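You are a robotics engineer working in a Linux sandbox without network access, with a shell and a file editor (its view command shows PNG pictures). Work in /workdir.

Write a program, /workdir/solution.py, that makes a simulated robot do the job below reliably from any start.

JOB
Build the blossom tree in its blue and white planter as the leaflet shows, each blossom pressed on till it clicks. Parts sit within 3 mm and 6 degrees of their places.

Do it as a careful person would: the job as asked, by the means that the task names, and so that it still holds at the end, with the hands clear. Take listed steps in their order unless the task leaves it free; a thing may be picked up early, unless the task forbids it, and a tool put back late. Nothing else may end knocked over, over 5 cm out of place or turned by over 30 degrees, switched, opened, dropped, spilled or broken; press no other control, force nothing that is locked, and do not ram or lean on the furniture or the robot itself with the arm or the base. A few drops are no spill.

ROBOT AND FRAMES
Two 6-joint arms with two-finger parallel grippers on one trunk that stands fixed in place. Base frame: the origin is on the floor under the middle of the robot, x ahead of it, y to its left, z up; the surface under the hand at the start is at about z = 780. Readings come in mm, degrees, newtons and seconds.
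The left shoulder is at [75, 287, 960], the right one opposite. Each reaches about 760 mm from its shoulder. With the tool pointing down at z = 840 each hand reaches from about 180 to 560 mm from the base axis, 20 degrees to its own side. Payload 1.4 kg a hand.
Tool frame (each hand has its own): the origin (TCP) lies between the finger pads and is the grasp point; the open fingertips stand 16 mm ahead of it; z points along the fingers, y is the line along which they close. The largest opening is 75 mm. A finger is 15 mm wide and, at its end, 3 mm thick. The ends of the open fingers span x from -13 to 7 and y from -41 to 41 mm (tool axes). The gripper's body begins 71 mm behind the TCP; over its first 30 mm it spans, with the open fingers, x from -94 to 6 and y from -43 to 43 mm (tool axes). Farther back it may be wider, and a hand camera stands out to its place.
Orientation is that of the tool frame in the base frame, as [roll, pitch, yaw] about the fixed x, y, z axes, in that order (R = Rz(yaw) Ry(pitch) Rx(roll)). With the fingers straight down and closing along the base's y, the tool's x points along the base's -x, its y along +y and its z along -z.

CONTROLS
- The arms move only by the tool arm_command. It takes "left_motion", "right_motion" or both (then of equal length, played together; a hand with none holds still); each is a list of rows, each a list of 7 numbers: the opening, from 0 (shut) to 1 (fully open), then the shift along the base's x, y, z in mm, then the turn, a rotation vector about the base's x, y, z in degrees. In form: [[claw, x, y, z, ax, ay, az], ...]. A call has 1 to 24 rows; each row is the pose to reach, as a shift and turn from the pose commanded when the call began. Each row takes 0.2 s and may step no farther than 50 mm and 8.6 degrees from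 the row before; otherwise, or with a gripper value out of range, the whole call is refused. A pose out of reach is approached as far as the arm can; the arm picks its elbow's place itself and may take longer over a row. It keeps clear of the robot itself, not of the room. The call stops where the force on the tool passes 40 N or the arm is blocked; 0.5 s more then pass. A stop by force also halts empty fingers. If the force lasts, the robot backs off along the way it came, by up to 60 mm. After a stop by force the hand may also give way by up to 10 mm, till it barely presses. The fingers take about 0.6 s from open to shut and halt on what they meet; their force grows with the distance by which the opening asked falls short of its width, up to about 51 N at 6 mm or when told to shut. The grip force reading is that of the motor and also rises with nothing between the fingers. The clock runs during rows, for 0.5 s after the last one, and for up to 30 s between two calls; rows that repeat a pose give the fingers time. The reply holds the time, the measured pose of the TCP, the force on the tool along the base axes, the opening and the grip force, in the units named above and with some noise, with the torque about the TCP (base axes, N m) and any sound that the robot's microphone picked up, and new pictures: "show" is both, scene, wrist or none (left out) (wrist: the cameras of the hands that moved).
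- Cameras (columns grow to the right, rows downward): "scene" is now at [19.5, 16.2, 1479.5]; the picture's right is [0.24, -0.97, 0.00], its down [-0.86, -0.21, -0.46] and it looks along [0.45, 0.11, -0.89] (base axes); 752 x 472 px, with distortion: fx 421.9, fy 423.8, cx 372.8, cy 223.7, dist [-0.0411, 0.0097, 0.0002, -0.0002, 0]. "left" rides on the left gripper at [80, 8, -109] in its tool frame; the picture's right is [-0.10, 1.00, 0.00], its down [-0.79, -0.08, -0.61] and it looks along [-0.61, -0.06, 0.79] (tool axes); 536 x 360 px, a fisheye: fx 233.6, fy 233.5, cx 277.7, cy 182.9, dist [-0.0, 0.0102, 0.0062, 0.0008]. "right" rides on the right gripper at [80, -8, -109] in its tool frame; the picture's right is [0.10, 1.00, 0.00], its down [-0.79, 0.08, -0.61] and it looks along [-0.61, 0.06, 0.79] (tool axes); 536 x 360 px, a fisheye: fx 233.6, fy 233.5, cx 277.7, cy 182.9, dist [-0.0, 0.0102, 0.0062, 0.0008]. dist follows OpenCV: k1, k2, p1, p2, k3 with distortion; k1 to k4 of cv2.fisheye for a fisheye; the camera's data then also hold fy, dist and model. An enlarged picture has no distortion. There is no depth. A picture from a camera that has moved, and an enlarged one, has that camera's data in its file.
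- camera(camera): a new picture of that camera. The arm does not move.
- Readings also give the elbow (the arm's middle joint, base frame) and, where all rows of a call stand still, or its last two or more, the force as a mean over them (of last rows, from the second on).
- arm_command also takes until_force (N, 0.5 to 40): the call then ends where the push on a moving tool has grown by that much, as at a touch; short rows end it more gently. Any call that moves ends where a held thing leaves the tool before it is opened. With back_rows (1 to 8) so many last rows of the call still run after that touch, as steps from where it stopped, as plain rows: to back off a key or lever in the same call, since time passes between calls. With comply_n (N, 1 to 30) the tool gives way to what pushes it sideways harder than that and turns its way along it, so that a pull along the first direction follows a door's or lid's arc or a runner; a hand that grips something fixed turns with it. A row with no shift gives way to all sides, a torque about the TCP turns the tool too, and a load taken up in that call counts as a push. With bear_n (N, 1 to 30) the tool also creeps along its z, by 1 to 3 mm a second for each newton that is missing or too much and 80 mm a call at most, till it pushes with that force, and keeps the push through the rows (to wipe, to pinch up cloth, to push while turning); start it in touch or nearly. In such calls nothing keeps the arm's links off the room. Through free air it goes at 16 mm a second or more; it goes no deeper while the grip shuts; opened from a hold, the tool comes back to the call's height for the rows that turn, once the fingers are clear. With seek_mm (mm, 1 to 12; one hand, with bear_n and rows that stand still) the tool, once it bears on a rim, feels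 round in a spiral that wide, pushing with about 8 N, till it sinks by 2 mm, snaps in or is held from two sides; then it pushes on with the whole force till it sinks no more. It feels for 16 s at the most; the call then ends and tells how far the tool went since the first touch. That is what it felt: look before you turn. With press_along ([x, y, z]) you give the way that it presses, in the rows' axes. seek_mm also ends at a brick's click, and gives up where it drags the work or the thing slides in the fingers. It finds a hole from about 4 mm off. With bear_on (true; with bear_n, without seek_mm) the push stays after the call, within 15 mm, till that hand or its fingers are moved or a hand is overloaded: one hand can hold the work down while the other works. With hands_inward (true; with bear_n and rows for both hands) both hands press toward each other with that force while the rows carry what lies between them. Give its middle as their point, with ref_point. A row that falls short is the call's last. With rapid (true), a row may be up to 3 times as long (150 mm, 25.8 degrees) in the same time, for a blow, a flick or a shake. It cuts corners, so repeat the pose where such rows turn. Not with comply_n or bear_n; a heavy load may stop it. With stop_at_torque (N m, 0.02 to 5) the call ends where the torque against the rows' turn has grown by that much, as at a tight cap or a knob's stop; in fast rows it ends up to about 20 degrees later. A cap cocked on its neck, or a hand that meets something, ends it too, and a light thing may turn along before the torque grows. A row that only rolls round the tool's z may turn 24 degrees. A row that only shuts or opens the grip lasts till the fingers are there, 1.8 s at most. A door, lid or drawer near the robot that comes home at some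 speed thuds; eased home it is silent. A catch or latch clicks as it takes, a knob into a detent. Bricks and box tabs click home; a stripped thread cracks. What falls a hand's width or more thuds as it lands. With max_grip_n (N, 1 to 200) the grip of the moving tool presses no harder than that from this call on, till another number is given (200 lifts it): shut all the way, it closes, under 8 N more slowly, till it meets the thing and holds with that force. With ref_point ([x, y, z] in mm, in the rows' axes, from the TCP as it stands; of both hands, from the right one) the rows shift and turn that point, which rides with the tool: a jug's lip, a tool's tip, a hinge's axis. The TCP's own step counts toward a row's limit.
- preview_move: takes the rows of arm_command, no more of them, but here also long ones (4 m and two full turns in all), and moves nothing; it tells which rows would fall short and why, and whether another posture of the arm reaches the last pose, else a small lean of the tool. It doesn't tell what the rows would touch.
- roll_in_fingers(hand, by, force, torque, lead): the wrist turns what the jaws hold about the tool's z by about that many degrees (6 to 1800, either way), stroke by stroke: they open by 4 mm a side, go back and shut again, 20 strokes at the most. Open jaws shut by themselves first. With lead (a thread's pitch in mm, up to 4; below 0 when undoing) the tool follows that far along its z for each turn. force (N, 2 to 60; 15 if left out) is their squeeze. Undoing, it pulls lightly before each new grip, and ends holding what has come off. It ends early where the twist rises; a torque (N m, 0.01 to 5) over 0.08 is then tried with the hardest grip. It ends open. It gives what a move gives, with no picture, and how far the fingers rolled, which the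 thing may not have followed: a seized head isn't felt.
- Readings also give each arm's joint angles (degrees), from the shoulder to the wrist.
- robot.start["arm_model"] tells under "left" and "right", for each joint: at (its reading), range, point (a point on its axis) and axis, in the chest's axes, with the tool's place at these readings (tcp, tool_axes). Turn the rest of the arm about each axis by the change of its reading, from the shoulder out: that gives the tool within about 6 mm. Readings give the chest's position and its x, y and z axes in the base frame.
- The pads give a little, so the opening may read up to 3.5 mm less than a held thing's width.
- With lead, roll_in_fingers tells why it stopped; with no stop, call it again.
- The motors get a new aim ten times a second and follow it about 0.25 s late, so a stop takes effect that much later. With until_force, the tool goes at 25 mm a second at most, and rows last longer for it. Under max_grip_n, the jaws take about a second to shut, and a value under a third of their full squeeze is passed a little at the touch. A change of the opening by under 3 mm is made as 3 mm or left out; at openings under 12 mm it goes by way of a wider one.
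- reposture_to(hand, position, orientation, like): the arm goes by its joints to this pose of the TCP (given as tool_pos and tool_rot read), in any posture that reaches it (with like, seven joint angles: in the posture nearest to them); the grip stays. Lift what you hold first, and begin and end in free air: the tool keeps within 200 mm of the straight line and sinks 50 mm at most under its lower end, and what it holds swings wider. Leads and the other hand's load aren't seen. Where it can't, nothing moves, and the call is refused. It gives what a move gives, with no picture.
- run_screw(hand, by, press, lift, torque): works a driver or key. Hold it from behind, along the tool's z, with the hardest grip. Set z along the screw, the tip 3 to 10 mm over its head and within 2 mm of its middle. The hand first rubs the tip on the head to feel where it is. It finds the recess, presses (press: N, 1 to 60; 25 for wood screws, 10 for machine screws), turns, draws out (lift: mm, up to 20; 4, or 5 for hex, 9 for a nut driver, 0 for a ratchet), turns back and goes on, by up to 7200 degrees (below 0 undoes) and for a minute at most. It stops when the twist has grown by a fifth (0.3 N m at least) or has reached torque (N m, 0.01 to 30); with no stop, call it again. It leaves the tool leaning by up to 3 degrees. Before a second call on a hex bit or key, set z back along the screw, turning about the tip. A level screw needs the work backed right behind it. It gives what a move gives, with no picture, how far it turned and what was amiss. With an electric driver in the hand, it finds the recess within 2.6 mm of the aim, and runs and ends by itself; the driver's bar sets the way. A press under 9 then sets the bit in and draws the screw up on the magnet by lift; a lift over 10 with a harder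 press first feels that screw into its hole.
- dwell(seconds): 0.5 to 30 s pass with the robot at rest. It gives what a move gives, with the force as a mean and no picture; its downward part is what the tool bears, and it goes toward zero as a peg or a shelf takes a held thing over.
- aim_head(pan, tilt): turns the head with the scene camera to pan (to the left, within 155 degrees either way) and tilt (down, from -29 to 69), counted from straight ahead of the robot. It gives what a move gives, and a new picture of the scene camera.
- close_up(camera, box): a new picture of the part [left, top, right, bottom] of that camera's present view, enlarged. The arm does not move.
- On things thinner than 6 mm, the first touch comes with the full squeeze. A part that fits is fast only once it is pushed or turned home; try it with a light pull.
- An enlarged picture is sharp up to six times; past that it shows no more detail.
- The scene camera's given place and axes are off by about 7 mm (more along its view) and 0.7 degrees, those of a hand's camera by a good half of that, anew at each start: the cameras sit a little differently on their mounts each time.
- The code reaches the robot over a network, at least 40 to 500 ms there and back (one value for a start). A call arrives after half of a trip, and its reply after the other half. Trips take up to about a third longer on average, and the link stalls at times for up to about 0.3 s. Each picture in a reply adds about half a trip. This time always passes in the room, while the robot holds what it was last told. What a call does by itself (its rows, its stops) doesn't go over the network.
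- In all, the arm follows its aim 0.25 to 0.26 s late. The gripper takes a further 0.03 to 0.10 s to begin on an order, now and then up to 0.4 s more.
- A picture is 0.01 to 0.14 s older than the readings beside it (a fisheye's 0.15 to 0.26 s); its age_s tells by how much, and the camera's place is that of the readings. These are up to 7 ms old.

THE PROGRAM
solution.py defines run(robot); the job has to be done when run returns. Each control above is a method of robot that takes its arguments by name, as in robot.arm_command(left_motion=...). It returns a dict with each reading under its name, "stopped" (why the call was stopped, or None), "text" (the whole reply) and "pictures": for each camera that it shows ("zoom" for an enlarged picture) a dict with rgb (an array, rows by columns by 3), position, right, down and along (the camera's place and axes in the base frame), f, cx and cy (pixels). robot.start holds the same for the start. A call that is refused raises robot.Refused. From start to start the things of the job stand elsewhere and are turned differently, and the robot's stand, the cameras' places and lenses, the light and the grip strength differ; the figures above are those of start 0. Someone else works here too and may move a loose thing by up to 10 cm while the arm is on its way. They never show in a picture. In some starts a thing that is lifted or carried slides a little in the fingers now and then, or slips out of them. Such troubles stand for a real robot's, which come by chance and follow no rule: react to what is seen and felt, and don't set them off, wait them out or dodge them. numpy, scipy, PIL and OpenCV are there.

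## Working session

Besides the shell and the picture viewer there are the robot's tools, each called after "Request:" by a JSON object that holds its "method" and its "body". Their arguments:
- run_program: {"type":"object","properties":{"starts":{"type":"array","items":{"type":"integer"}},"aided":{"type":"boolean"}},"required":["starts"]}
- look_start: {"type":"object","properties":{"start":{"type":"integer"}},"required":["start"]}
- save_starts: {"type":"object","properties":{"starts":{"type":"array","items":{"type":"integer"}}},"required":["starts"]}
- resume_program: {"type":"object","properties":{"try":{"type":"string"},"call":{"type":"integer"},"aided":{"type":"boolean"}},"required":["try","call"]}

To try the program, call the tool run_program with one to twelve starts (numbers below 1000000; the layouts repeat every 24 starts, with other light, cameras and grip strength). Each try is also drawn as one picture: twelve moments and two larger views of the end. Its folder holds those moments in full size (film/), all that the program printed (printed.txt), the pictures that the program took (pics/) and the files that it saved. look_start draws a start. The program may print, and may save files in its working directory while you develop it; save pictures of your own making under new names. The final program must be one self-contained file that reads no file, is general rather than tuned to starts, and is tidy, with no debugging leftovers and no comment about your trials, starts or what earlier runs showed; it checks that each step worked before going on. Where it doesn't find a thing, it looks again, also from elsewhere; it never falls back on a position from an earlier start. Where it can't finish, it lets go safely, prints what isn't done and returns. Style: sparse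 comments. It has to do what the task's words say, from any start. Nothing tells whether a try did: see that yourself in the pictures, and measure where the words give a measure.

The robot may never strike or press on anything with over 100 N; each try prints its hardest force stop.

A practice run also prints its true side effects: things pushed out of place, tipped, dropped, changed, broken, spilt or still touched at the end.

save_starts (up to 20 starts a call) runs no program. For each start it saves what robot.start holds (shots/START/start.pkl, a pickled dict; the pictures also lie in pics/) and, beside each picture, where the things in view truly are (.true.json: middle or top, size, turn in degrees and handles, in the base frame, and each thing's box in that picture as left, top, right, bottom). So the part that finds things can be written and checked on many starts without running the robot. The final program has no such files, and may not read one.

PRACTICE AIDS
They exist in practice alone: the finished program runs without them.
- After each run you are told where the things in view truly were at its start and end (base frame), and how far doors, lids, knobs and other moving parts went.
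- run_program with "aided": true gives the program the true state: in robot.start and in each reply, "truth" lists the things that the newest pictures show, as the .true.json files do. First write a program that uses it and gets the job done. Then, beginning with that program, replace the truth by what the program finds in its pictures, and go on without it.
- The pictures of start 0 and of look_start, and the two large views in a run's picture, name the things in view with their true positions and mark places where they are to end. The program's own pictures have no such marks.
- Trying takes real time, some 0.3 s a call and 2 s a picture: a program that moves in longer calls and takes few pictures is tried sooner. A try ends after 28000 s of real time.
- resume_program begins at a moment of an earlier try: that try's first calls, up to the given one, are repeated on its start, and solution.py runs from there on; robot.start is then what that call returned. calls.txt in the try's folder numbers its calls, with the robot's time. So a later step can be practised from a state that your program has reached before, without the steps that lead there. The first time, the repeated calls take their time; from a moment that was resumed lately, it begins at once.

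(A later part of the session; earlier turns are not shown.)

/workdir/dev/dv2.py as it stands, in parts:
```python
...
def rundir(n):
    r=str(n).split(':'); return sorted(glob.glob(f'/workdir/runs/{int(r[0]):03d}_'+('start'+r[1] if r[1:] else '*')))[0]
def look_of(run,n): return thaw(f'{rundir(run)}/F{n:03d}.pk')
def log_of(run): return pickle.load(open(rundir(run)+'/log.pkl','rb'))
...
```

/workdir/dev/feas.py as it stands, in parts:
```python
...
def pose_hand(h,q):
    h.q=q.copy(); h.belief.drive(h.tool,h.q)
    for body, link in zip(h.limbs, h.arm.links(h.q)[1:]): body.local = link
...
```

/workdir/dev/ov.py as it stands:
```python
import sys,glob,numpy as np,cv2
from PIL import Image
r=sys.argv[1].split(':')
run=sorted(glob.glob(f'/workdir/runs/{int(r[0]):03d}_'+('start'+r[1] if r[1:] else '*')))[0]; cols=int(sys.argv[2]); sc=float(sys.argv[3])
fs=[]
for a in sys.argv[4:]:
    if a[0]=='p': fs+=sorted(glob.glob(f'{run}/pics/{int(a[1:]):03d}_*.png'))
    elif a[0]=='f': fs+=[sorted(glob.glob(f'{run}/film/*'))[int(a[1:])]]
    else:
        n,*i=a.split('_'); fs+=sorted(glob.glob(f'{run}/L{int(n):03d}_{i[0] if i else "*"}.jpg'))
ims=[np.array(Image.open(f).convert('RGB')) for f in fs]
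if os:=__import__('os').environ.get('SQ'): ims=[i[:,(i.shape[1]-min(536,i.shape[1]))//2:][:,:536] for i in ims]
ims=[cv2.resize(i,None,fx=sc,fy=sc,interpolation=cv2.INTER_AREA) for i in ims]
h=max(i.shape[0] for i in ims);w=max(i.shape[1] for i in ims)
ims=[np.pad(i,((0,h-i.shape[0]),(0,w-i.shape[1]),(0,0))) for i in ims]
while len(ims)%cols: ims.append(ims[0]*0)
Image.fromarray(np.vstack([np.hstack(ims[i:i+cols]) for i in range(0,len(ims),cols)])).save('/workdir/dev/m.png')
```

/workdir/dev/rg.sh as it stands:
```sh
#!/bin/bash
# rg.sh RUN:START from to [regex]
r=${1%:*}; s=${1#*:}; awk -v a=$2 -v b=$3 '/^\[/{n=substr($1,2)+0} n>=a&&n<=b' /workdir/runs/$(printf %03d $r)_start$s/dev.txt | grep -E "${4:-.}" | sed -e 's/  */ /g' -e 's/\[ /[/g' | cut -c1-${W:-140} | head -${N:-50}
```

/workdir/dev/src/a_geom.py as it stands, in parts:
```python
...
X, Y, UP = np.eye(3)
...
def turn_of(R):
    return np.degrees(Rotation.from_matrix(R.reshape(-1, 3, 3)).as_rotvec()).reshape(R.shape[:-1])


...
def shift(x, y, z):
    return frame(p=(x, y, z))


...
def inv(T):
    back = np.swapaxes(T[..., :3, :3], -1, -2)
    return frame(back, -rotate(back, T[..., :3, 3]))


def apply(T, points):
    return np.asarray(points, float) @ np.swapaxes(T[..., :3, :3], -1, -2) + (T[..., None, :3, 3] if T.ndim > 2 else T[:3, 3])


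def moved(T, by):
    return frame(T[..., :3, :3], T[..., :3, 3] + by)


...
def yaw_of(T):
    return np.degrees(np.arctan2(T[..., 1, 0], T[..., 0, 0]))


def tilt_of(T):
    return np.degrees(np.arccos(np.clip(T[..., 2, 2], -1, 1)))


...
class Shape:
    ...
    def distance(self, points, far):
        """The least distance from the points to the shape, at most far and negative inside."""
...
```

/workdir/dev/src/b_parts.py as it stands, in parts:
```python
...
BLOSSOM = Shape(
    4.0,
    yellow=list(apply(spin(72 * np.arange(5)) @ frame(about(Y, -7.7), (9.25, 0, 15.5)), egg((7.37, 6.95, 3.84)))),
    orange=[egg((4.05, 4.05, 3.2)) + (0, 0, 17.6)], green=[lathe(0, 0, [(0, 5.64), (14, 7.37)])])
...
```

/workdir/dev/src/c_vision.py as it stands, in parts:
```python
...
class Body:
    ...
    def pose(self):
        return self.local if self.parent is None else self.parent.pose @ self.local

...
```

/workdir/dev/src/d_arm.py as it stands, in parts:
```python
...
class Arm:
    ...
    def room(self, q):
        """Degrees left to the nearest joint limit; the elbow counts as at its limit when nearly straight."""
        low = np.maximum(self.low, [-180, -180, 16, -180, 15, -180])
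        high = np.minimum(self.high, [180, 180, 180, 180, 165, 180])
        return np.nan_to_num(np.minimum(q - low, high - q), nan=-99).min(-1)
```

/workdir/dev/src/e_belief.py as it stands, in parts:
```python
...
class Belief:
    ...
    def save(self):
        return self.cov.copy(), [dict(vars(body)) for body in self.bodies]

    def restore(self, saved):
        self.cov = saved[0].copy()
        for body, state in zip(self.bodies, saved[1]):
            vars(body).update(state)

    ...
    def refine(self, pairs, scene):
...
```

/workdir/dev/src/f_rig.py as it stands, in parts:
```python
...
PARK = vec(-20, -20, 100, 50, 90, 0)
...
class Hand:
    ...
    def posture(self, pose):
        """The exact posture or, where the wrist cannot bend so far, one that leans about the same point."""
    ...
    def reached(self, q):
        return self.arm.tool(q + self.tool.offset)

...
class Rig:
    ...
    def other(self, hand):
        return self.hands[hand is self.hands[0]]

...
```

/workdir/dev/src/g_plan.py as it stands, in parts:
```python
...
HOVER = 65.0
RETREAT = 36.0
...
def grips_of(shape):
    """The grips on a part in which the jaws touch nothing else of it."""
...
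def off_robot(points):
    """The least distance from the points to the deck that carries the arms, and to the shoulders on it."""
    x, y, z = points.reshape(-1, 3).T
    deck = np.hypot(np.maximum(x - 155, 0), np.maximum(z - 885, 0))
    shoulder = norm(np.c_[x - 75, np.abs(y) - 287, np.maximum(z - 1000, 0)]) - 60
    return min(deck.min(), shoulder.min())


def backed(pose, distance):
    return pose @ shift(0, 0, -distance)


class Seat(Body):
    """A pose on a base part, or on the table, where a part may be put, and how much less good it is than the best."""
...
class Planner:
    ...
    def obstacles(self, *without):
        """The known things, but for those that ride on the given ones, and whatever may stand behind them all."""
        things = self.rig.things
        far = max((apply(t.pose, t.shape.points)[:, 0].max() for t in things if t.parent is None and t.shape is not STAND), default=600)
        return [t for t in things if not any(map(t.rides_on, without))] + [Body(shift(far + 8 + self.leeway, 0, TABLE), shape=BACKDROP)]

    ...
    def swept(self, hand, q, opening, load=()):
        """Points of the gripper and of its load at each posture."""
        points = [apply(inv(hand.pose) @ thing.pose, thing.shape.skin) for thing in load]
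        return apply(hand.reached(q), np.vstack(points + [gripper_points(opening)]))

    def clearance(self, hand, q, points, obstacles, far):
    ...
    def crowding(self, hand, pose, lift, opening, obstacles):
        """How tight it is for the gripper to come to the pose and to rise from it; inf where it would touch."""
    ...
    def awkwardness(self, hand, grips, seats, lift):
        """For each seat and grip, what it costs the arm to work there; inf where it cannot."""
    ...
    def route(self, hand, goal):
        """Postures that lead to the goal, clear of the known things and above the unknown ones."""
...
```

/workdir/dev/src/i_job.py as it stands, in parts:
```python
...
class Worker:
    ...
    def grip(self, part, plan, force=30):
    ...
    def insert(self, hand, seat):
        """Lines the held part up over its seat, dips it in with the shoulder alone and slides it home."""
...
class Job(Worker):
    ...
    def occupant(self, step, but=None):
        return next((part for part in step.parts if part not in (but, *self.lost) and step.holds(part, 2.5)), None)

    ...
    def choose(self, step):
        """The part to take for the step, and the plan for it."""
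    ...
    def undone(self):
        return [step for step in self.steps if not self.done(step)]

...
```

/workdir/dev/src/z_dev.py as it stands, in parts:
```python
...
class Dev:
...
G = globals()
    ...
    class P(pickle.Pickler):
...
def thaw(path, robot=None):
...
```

View /workdir/dev/m.png

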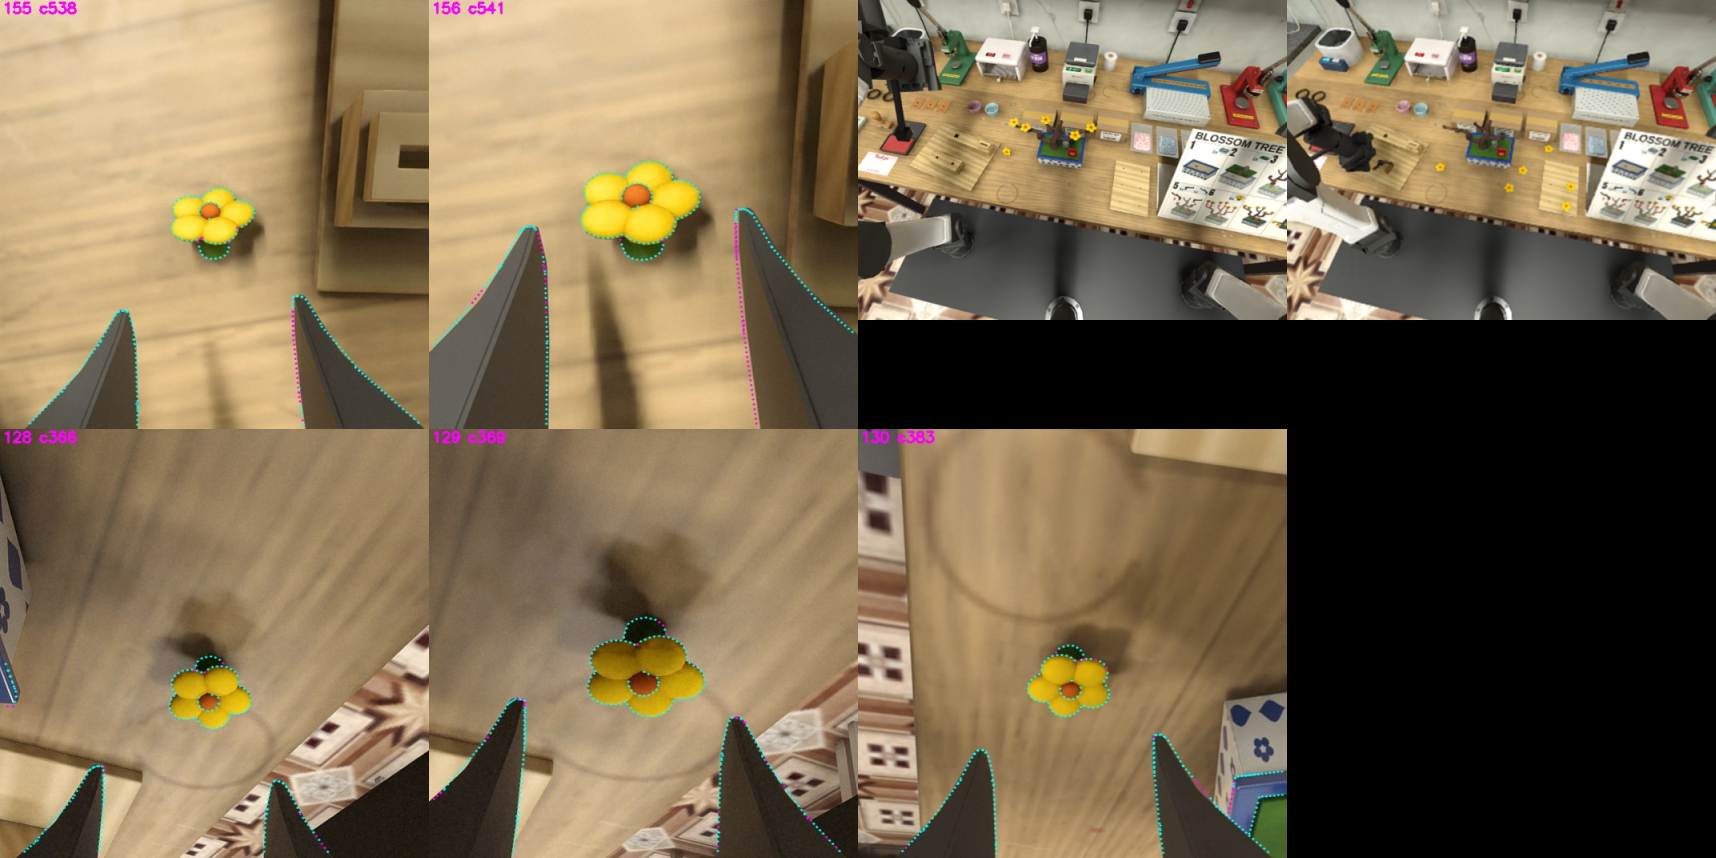

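```bash
cd /workdir/dev; grep -n "def " dv2.py; cat > p4.py <<'E'
from feas import *
job,_=thaw('/workdir/runs/033_start14/C546.pk',robot=object())
h=job.rig.hands[0]; P=job.planner
L={e['n']:e for e in log_of('33:14')}
q=L[543]['move'][3]
pts=P.swept(h,q[None],47)[0]
print('tool',h.reached(q)[:3,3], 'rack',job.rack.middle,yaw_of(job.rack.pose))
for t in job.rig.things:
    d=t.shape.distance(apply(inv(t.pose),pts),40)
    if d<40: print(t.name,t.middle,round(d,1))
pts=P.swept(h,L[543]['move'][2][None],47)[0]
for t in job.rig.things:
    d=t.shape.distance(apply(inv(t.pose),pts),40)
    if d<40: print('goal',t.name,round(d,1))
T=L[543].get('truth') or L[541].get('truth')
for t in (T['things'] if isinstance(T,dict) else T): print(t['name'],t['centre'],t['size'],t['yaw'])
E
python3 p4.py
```

```text
7:def shot(s): return pickle.load(open(f'/workdir/shots/{s}/start.pkl','rb'))
9:def rundir(n):
11:def look_of(run,n): return thaw(f'{rundir(run)}/F{n:03d}.pk')
12:def log_of(run): return pickle.load(open(rundir(run)+'/log.pkl','rb'))
13:def sheet(ims,cols,scale=1):
21:def true_of(s):
26:def wire(im,v,b,col=(255,0,255)):
32:def pic_of(f):
tool [386.56 303.73 819.56] rack [336.15 486.16 804.19] -100.3520302705772
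rack [336.15 486.16 804.19] 9.8
long branch [400.74 215.   910.38] 14.1
blossom [382.82 304.51 791.77] 10.7
blossom [407.13 253.27 935.56] 21.9
goal rack 6.8
goal long branch 24.3
goal blossom 6.6
goal blossom 25.6
planter [418.0, 101.0, 806.0] [154.0, 104.0, 52.0] -89.0
moss plate [418.0, 101.0, 847.0] [132.0, 82.0, 41.0] -88.0
tree trunk [418.0, 117.0, 894.0] [126.0, 36.0, 176.0] -90.0
lucky envelope [392.0, 59.0, 846.0] [28.0, 5.0, 56.0] 91.0
long branch [408.0, 208.0, 909.0] [85.0, 34.0, 70.0] -90.0
short branch [403.0, 39.0, 931.0] [61.0, 46.0, 56.0] -90.0
blossom [416.0, 247.0, 933.0] [32.0, 30.0, 20.0] -162.0
blossom [419.0, 12.0, 961.0] [32.0, 30.0, 20.0] -17.0
blossom [383.0, 52.0, 961.0] [32.0, 30.0, 20.0] -163.0
blossom [418.0, 144.0, 966.0] [32.0, 30.0, 20.0] -90.0
blossom [390.0, 296.0, 791.0] [32.0, 30.0, 20.0] 25.0
blossom [395.0, 201.0, 947.0] [32.0, 30.0, 20.0] -18.0
parcel [544.0, 210.0, 805.0] [120.0, 90.0, 50.0] -90.0
branch rack [346.0, 479.0, 804.0] [260.0, 200.0, 48.0] -101.0
charm mould [560.0, 415.0, 793.0] [54.0, 51.0, 26.0] 90.0
charm mould [560.0, 490.0, 793.0] [54.0, 51.0, 26.0] 90.0
```

```bash
cd /workdir/dev; cat > p5.py <<'E'
from feas import *
job,_=thaw('/workdir/runs/033_start14/C531.pk',robot=object())
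P=job.planner; P.leeway=0
part=[b for b in job.blossoms if b.parent is None][0]; print(part.middle,tilt_of(part.pose),part.pose[:3,2], 'low',apply(part.pose,BLOSSOM.points)[:,2].min())
h=job.rig.hands[0]; G=grips_of(BLOSSOM); c=P.awkwardness(h,G,[Seat(None,part.pose)],26)[0]
obs=P.obstacles(part); print('backdrop',obs[-1].pose[0,3])
for i in np.argsort(c)[:22]:
    g=G[i]; pose=part.pose@g.pose
    q=h.posture(np.array([pose, backed(pose, 15), backed(pose, RETREAT), moved(pose, 26 * UP)])); pts=P.swept(h,q,g.opening)
    d={(t.name or 'back'):round(t.shape.distance(apply(inv(t.pose),pts.reshape(-1,3)),14),1) for t in obs}
    print('%.1f w%.0f'%(c[i],g.width),pose[:3,2],pose[:3,1],'cr %.1f'%P.crowding(h,pose,26,g.opening,obs),[(t.name or 'back',round(float(x),1)) for t in obs if (x:=t.shape.distance(apply(inv(t.pose),pts.reshape(-1,3)),14))<6])
E
python3 p5.py
```

```text
[383.   304.82 791.22] 55.65665519562144 [-0.82  0.06  0.56] low 780.055726451915
backdrop 474.08075601432245
0.1 w31 [ 0.31 -0.02 -0.95] [0.07 1.   0.  ] cr inf [('long branch', -1.8), ('blossom', -3.4)]
0.1 w31 [ 0.43 -0.03 -0.9 ] [0.07 1.   0.  ] cr inf [('long branch', -2.4), ('blossom', -5.9)]
0.2 w31 [ 0.18 -0.01 -0.98] [0.07 1.   0.  ] cr inf [('long branch', -0.4), ('blossom', -4.0)]
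0.3 w31 [ 0.06 -0.   -1.  ] [0.07 1.   0.  ] cr inf [('long branch', -1.1), ('blossom', -3.2), ('back', 0.7)]
0.3 w31 [ 0.55 -0.04 -0.84] [0.07 1.   0.  ] cr inf [('long branch', -0.3), ('blossom', -4.9)]
0.4 w31 [-0.08  0.01 -1.  ] [0.07 1.   0.  ] cr inf [('long branch', -0.3), ('blossom', 0.2), ('back', -6.3)]
0.5 w31 [-0.2   0.02 -0.98] [0.07 1.   0.  ] cr inf [('long branch', 0.5), ('blossom', 1.7), ('back', -13.5)]
0.6 w31 [ 0.65 -0.05 -0.76] [0.07 1.   0.  ] cr inf [('rack', 5.8), ('long branch', -1.7), ('blossom', -2.6)]
0.6 w32 [-0.07 -0.26 -0.96] [-0.1   0.96 -0.25] cr inf [('rack', -2.4), ('back', -5.6)]
0.6 w32 [-0.03  0.27 -0.96] [0.24 0.93 0.26] cr inf [('long branch', -3.6), ('blossom', -2.9), ('back', -6.4)]
0.6 w31 [-0.33  0.03 -0.94] [0.07 1.   0.  ] cr inf [('long branch', -1.6), ('blossom', 3.1), ('back', -20.8)]
0.8 w32 [-0.28  0.32 -0.9 ] [0.24 0.93 0.26] cr inf [('long branch', -0.5), ('blossom', -5.2), ('back', -22.2)]
0.8 w32 [-0.33 -0.27 -0.91] [-0.1   0.96 -0.25] cr inf [('rack', -1.0), ('back', -18.9)]
1.3 w31 [-0.45  0.04 -0.89] [0.07 1.   0.  ] cr inf [('back', -27.0)]
2.8 w31 [-0.56  0.04 -0.83] [0.07 1.   0.  ] cr inf [('back', -33.5)]
inf w12 [-0.55  0.04  0.84] [0.07 1.   0.  ] cr nan []
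inf w12 [-0.43  0.03  0.9 ] [0.07 1.   0.  ] cr nan []
inf w12 [-0.31  0.02  0.95] [0.07 1.   0.  ] cr nan []
inf w12 [-0.18  0.01  0.98] [0.07 1.   0.  ] cr nan []
inf w12 [-0.9   0.43  0.04] [0.39 0.78 0.49] cr nan []
inf w12 [-0.92  0.36  0.16] [0.39 0.78 0.49] cr nan []
inf w12 [-0.92  0.29  0.27] [0.39 0.78 0.49] cr nan []
```

```bash
cd /workdir/dev; ./rg.sh 33:5 245 325 'PLAN|lifted|width|TROUB|grasp|left'; cat > p6.py <<'E'
from feas import *
import sys
for run,c in (('033_start22',430),('033_start22',481),('033_start14',142)):
    job,_=thaw(f'/workdir/runs/{run}/C{c:03d}.pk',robot=object()); P=job.planner
    step=job.undone()[0]
    if run.endswith('22') and step.part is None and job.occupant(step): step=job.undone()[1]
    part,plan=job.choose(step); h=plan.hand; o=job.rig.other(h)
    if np.abs(o.q-PARK).max()>5:
        try: P.route(o,PARK); print('park ok')
        except Trouble: print('park fails')
        pose_hand(o,PARK)
    g=part.pose@plan.grip.pose; h.opening=plan.grip.opening
    goal=h.posture(backed(g,HOVER if h.arm.room(h.posture(backed(g,HOVER)))>2 else RETREAT))
    obs=P.obstacles(h.tool)+o.bodies
    print(run,c,part.middle,h.side,h.q.round(),goal.round())
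    for q in (h.q,goal):
        pts=P.swept(h,q[None],max(h.width,h.opening)); print('  tight %.1f'%P.clearance(h,q[None],pts,obs,25),'robot %.1f'%off_robot(pts),[(t.name or 'x',round(float(x),1)) for t in obs if (x:=P.clearance(h,q[None],pts,[t],25))<min(24,off_robot(pts)-12.1)])
    try: print(len(P.route(h,goal)))
    except Trouble as e: print(e)
E
python3 p6.py; SQ=1 python3 ov.py 33:12 4 0.8 1 2 5
```

```text
[252] grasp err [0.02 0.27 0.9 ]
[253] width 8.0 8.92
[256] lifted 11 7.7 8.0 burden 3.3
[261] left [-0.25 -0.75 1.79 -0.57 0.14 -0.21]
[261] TROUBLE the short branch binds
[264] PLAN short branch left 3.3 8.9 [26.77 5.59 28.13] [0.1 -0.25 -0.96] goal
[272] grasp err [0.28 -0.15 -0.9 ]
[273] width 8.4 8.92
[276] lifted 11 8.1 8.4 burden 2.9
[281] left [0.65 -2.26 0.15 0.71 -0.46 -0.73]
[281] TROUBLE the short branch binds
[283] PLAN short branch left 4.1 8.9 [32.76 5.01 27.8 ] [-0.25 -0.22 -0.94] goal
[291] grasp err [0.83 -0.39 0.73]
[292] width 8.0 8.92
[295] lifted 11 7.2 8.0 burden 3.0
[300] left [-1.09 -1.1 1.58 -0.82 -0.07 -0.48]
[300] TROUBLE the short branch binds
[303] PLAN short branch left 4.0 8.9 [28.9 5.55 28.68] [-0.25 -0.22 -0.94] goal
[311] grasp err [-0.34 0.35 -0.31]
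[312] width 9.1 8.92
[315] lifted 11 1.7 9.1 burden 0.2
[316] lifted 33.5 0.9 9.1 burden -0.2
park ok
033_start22 430 [429.6  -41.65 790.15] left [-20. -20. 100.  50.  90.   0.] [41. 38. 81. 38. 89.  0.]
  tight 25.0 robot 132.3 []
  tight -3.0 robot 149.6 [('planter', 19.1), ('trunk', 12.0), ('short branch', -3.0), ('blossom', -0.2)]
there is no free way for the left arm
033_start22 481 [429.38 -41.69 790.09] right [ 75.  33. 117. -52. 114. -87.] [ 42.  30.  92.  37. 108.  45.]
  tight 13.0 robot 37.8 [('blossom', 19.3), ('blossom', 13.0)]
  tight -2.4 robot 119.7 [('planter', 19.5), ('envelope', 20.5), ('short branch', -2.4), ('blossom', 15.1)]
there is no free way for the right arm
park ok
033_start14 142 [373.4  378.24 846.98] left [ 38.  13.  88.  55. 109.  14.] [-37. -28. 156.   6.  52. -27.]
  tight 21.0 robot 172.1 [('trunk', 21.0)]
  tight -1.3 robot 10.7 []
there is no free way for the left arm
```

View /workdir/dev/m.png

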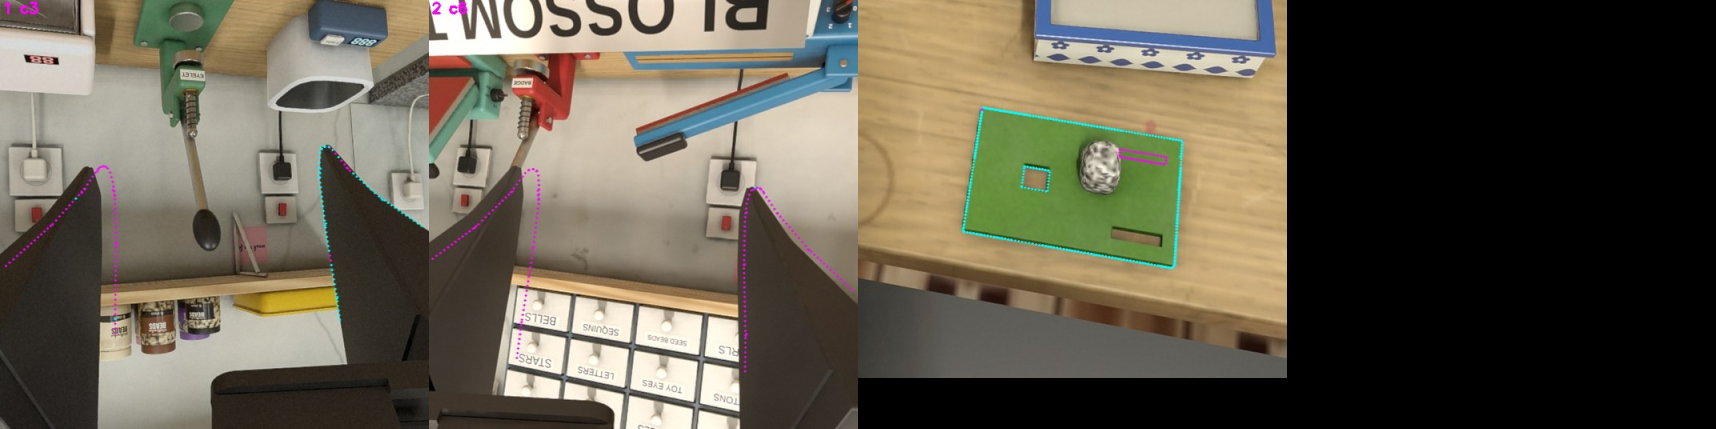

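```bash
cd /workdir/dev; python3 - <<'E'
from dv2 import *
for r in ('33:12','32:12','33:10','33:5'):
    L=log_of(r); print(r,[(e['n'],e.get('left_gripper_width'),e.get('right_gripper_width')) for e in L[:6] if 'left_gripper_width' in e])
E
for d in ../runs/03[0-3]*; do echo $d $(head -2 $d/dev.txt | grep -o 'finger.*'); done; python3 - <<'E'
import sys; sys.path.insert(0,'/workdir/dev')
from dv2 import *
b,views,things,scene=look_of('33:12',2)
v=views[0]; print(v.f,v.size,[t.local[1,3] for t in things], v.parent.local[:3,3], np.sqrt(np.diag(b.cov)[v.parent.slot]))
E
```

```text
33:12 [(1, 75.1, 75.1), (2, 75.1, 75.1), (4, 75.1, 75.1), (5, 75.1, 75.1)]
32:12 []
33:10 [(1, 75.0, 75.0), (2, 75.0, 75.0), (4, 75.0, 75.0), (5, 75.0, 75.0)]
33:5 [(1, 74.9, 74.9), (2, 74.9, 74.9), (4, 74.9, 74.9), (5, 74.9, 74.9)]
../runs/030_start0 finger:0.74 finger:0.41 finger:0.64 finger:0.73
../runs/030_start19 finger:0.94 finger:0.00 finger:0.56 finger:0.68
../runs/030_start21 finger:0.98 finger:0.00 finger:0.59 finger:0.76
../runs/030_start5 finger:0.00 finger:0.00 finger:0.53 finger:0.62
../runs/031_start3 finger:1.00 finger:0.78 finger:0.60 finger:0.75
../runs/032_start0 finger:0.74 finger:0.41 finger:0.62 finger:0.76
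../runs/032_start10 finger:0.90 finger:0.86 finger:0.76 finger:0.00
../runs/032_start12
../runs/032_start15 finger:0.00 finger:0.00 finger:0.49 finger:0.62
../runs/032_start19 finger:0.94 finger:0.00 finger:0.56 finger:0.68
../runs/032_start5 finger:0.00 finger:0.00 finger:0.51 finger:0.60
../runs/033_start10 finger:0.91 finger:0.81 finger:0.00 finger:0.00
../runs/033_start12 finger:0.90 finger:0.00 finger:0.00 finger:0.00
../runs/033_start14 finger:0.00 finger:0.97 finger:0.64 finger:0.54
../runs/033_start22 finger:0.54 finger:0.67 finger:0.91 finger:0.92
../runs/033_start3 finger:1.00 finger:0.81 finger:0.57 finger:0.72
../runs/033_start5 finger:0.00 finger:0.00 finger:0.58 finger:0.63
[516.8 516.8] [536. 536.] [np.float64(37.55), np.float64(-37.55)] [  80.38   -7.93 -109.49] [3.  3.  3.  0.3 0.3 0.3]
```

```bash
cd /workdir/dev; cat > p7.py <<'E'
from dv2 import *
for run in ('33:12','33:10','33:14','33:22','33:3','33:5','32:0','32:15','32:19'):
    last=sorted(glob.glob(rundir(run)+'/C*.pk'))[-1]; job,_=thaw(last,robot=object())
    for n in (1,2):
        b,views,things,scene=look_of(run,n); v=views[0]; cam=v.parent; s0=b.save(); res=[]
        for dz in (-12,-8,-4,0,4,8,12):
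          for dx in (-3,0,3):
            b.restore(s0); cam.local=cam.local@shift(dx,0,dz); sup=b.refine([(v,t) for t in things],scene)
            res.append((sum(sup.values()),(inv(cam.nominal)@cam.local)[:3,3],list(sup.values())))
        r=max(res,key=lambda r:r[0]); c=job.rig.hands[n-1].camera
        print(run,n,'best',np.round(r[2],2),r[1].round(1),' final',(inv(c.nominal)@c.local)[:3,3].round(1),turn_of((inv(c.nominal)@c.local)[:3,:3]).round(1))
E
python3 p7.py
```

```text
33:12 1 best [0.95 0.71] [2.3 5.6 9.8]  final [-0.   7.5 -1.1] [-0.2 -0.   0.1]
33:12 2 best [0.89 0.91] [ 3.8 -0.4  5.8]  final [0. 0. 0.] [0. 0. 0.]
33:10 1 best [0.98 0.95] [-0.2  1.5 -3.1]  final [-1.   2.8 -2.2] [ 0.5  0.5 -0.1]
33:10 2 best [0.91 0.76] [-2.5 -1.  -6.7]  final [-2.9 -1.1 -6. ] [0.2 0.2 0.2]
33:14 1 best [0.61 0.97] [ 1.5 -0.8  3.4]  final [ 1.9 -0.4  4.9] [ 0.2 -0.2 -0.1]
33:14 2 best [0.57 0.74] [ 1.4 -2.6 -2.4]  final [ 1.  -2.9 -0.2] [-0.3  0.2 -0.2]
33:22 1 best [0.96 0.79] [ 1.9  0.4 -3.7]  final [ 1.7  0.  -4.7] [-0.3  0.1  0.1]
33:22 2 best [0.92 0.95] [-0.  -0.2  0.6]  final [ 0.1 -0.8 -0.3] [-0.5  0.3 -0.1]
33:3 1 best [0.99 0.9 ] [ 0.1 -2.   0.9]  final [-0.2 -1.9  0.2] [0.1 0.2 0.2]
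33:3 2 best [0.91 0.81] [-1.1  3.9 -7. ]  final [-1.8  3.7 -4.7] [-0.1  0.3  0.3]
33:5 1 best [0.87 0.65] [-1.4  1.8 10.3]  final [-1.   2.9  7. ] [-0.  -0.2  0.2]
33:5 2 best [0.82 0.77] [ 3.9 -4.3 -3.6]  final [ 4.1 -4.8 -3.6] [-0.1  0.  -0.1]
32:0 1 best [0.89 0.68] [-2.3 -4.1  0.2]  final [-1.6 -4.2  1.6] [-0.  -0.2  0.4]
32:0 2 best [0.9  0.89] [ 0.5  1.1 -2.7]  final [ 0.2  2.3 -3. ] [0.2 0.4 0.1]
32:15 1 best [0.98 0.84] [  3.5   4.4 -10.4]  final [ 4.1  4.4 -8.6] [ 0.1 -0.3  0.1]
32:15 2 best [0.81 0.74] [ 2.4  2.7 -3.4]  final [ 1.4  2.5 -2.6] [-0.2  0.6 -0.2]
32:19 1 best [1.   0.82] [ 4.5  4.9 10.3]  final [ 4.3  6.4 10.1] [ 0.3  0.4 -0.1]
32:19 2 best [0.84 0.78] [ 2.4 -0.3 -3.2]  final [ 1.7 -0.4 -1.9] [-0.1  0.3  0.1]
```

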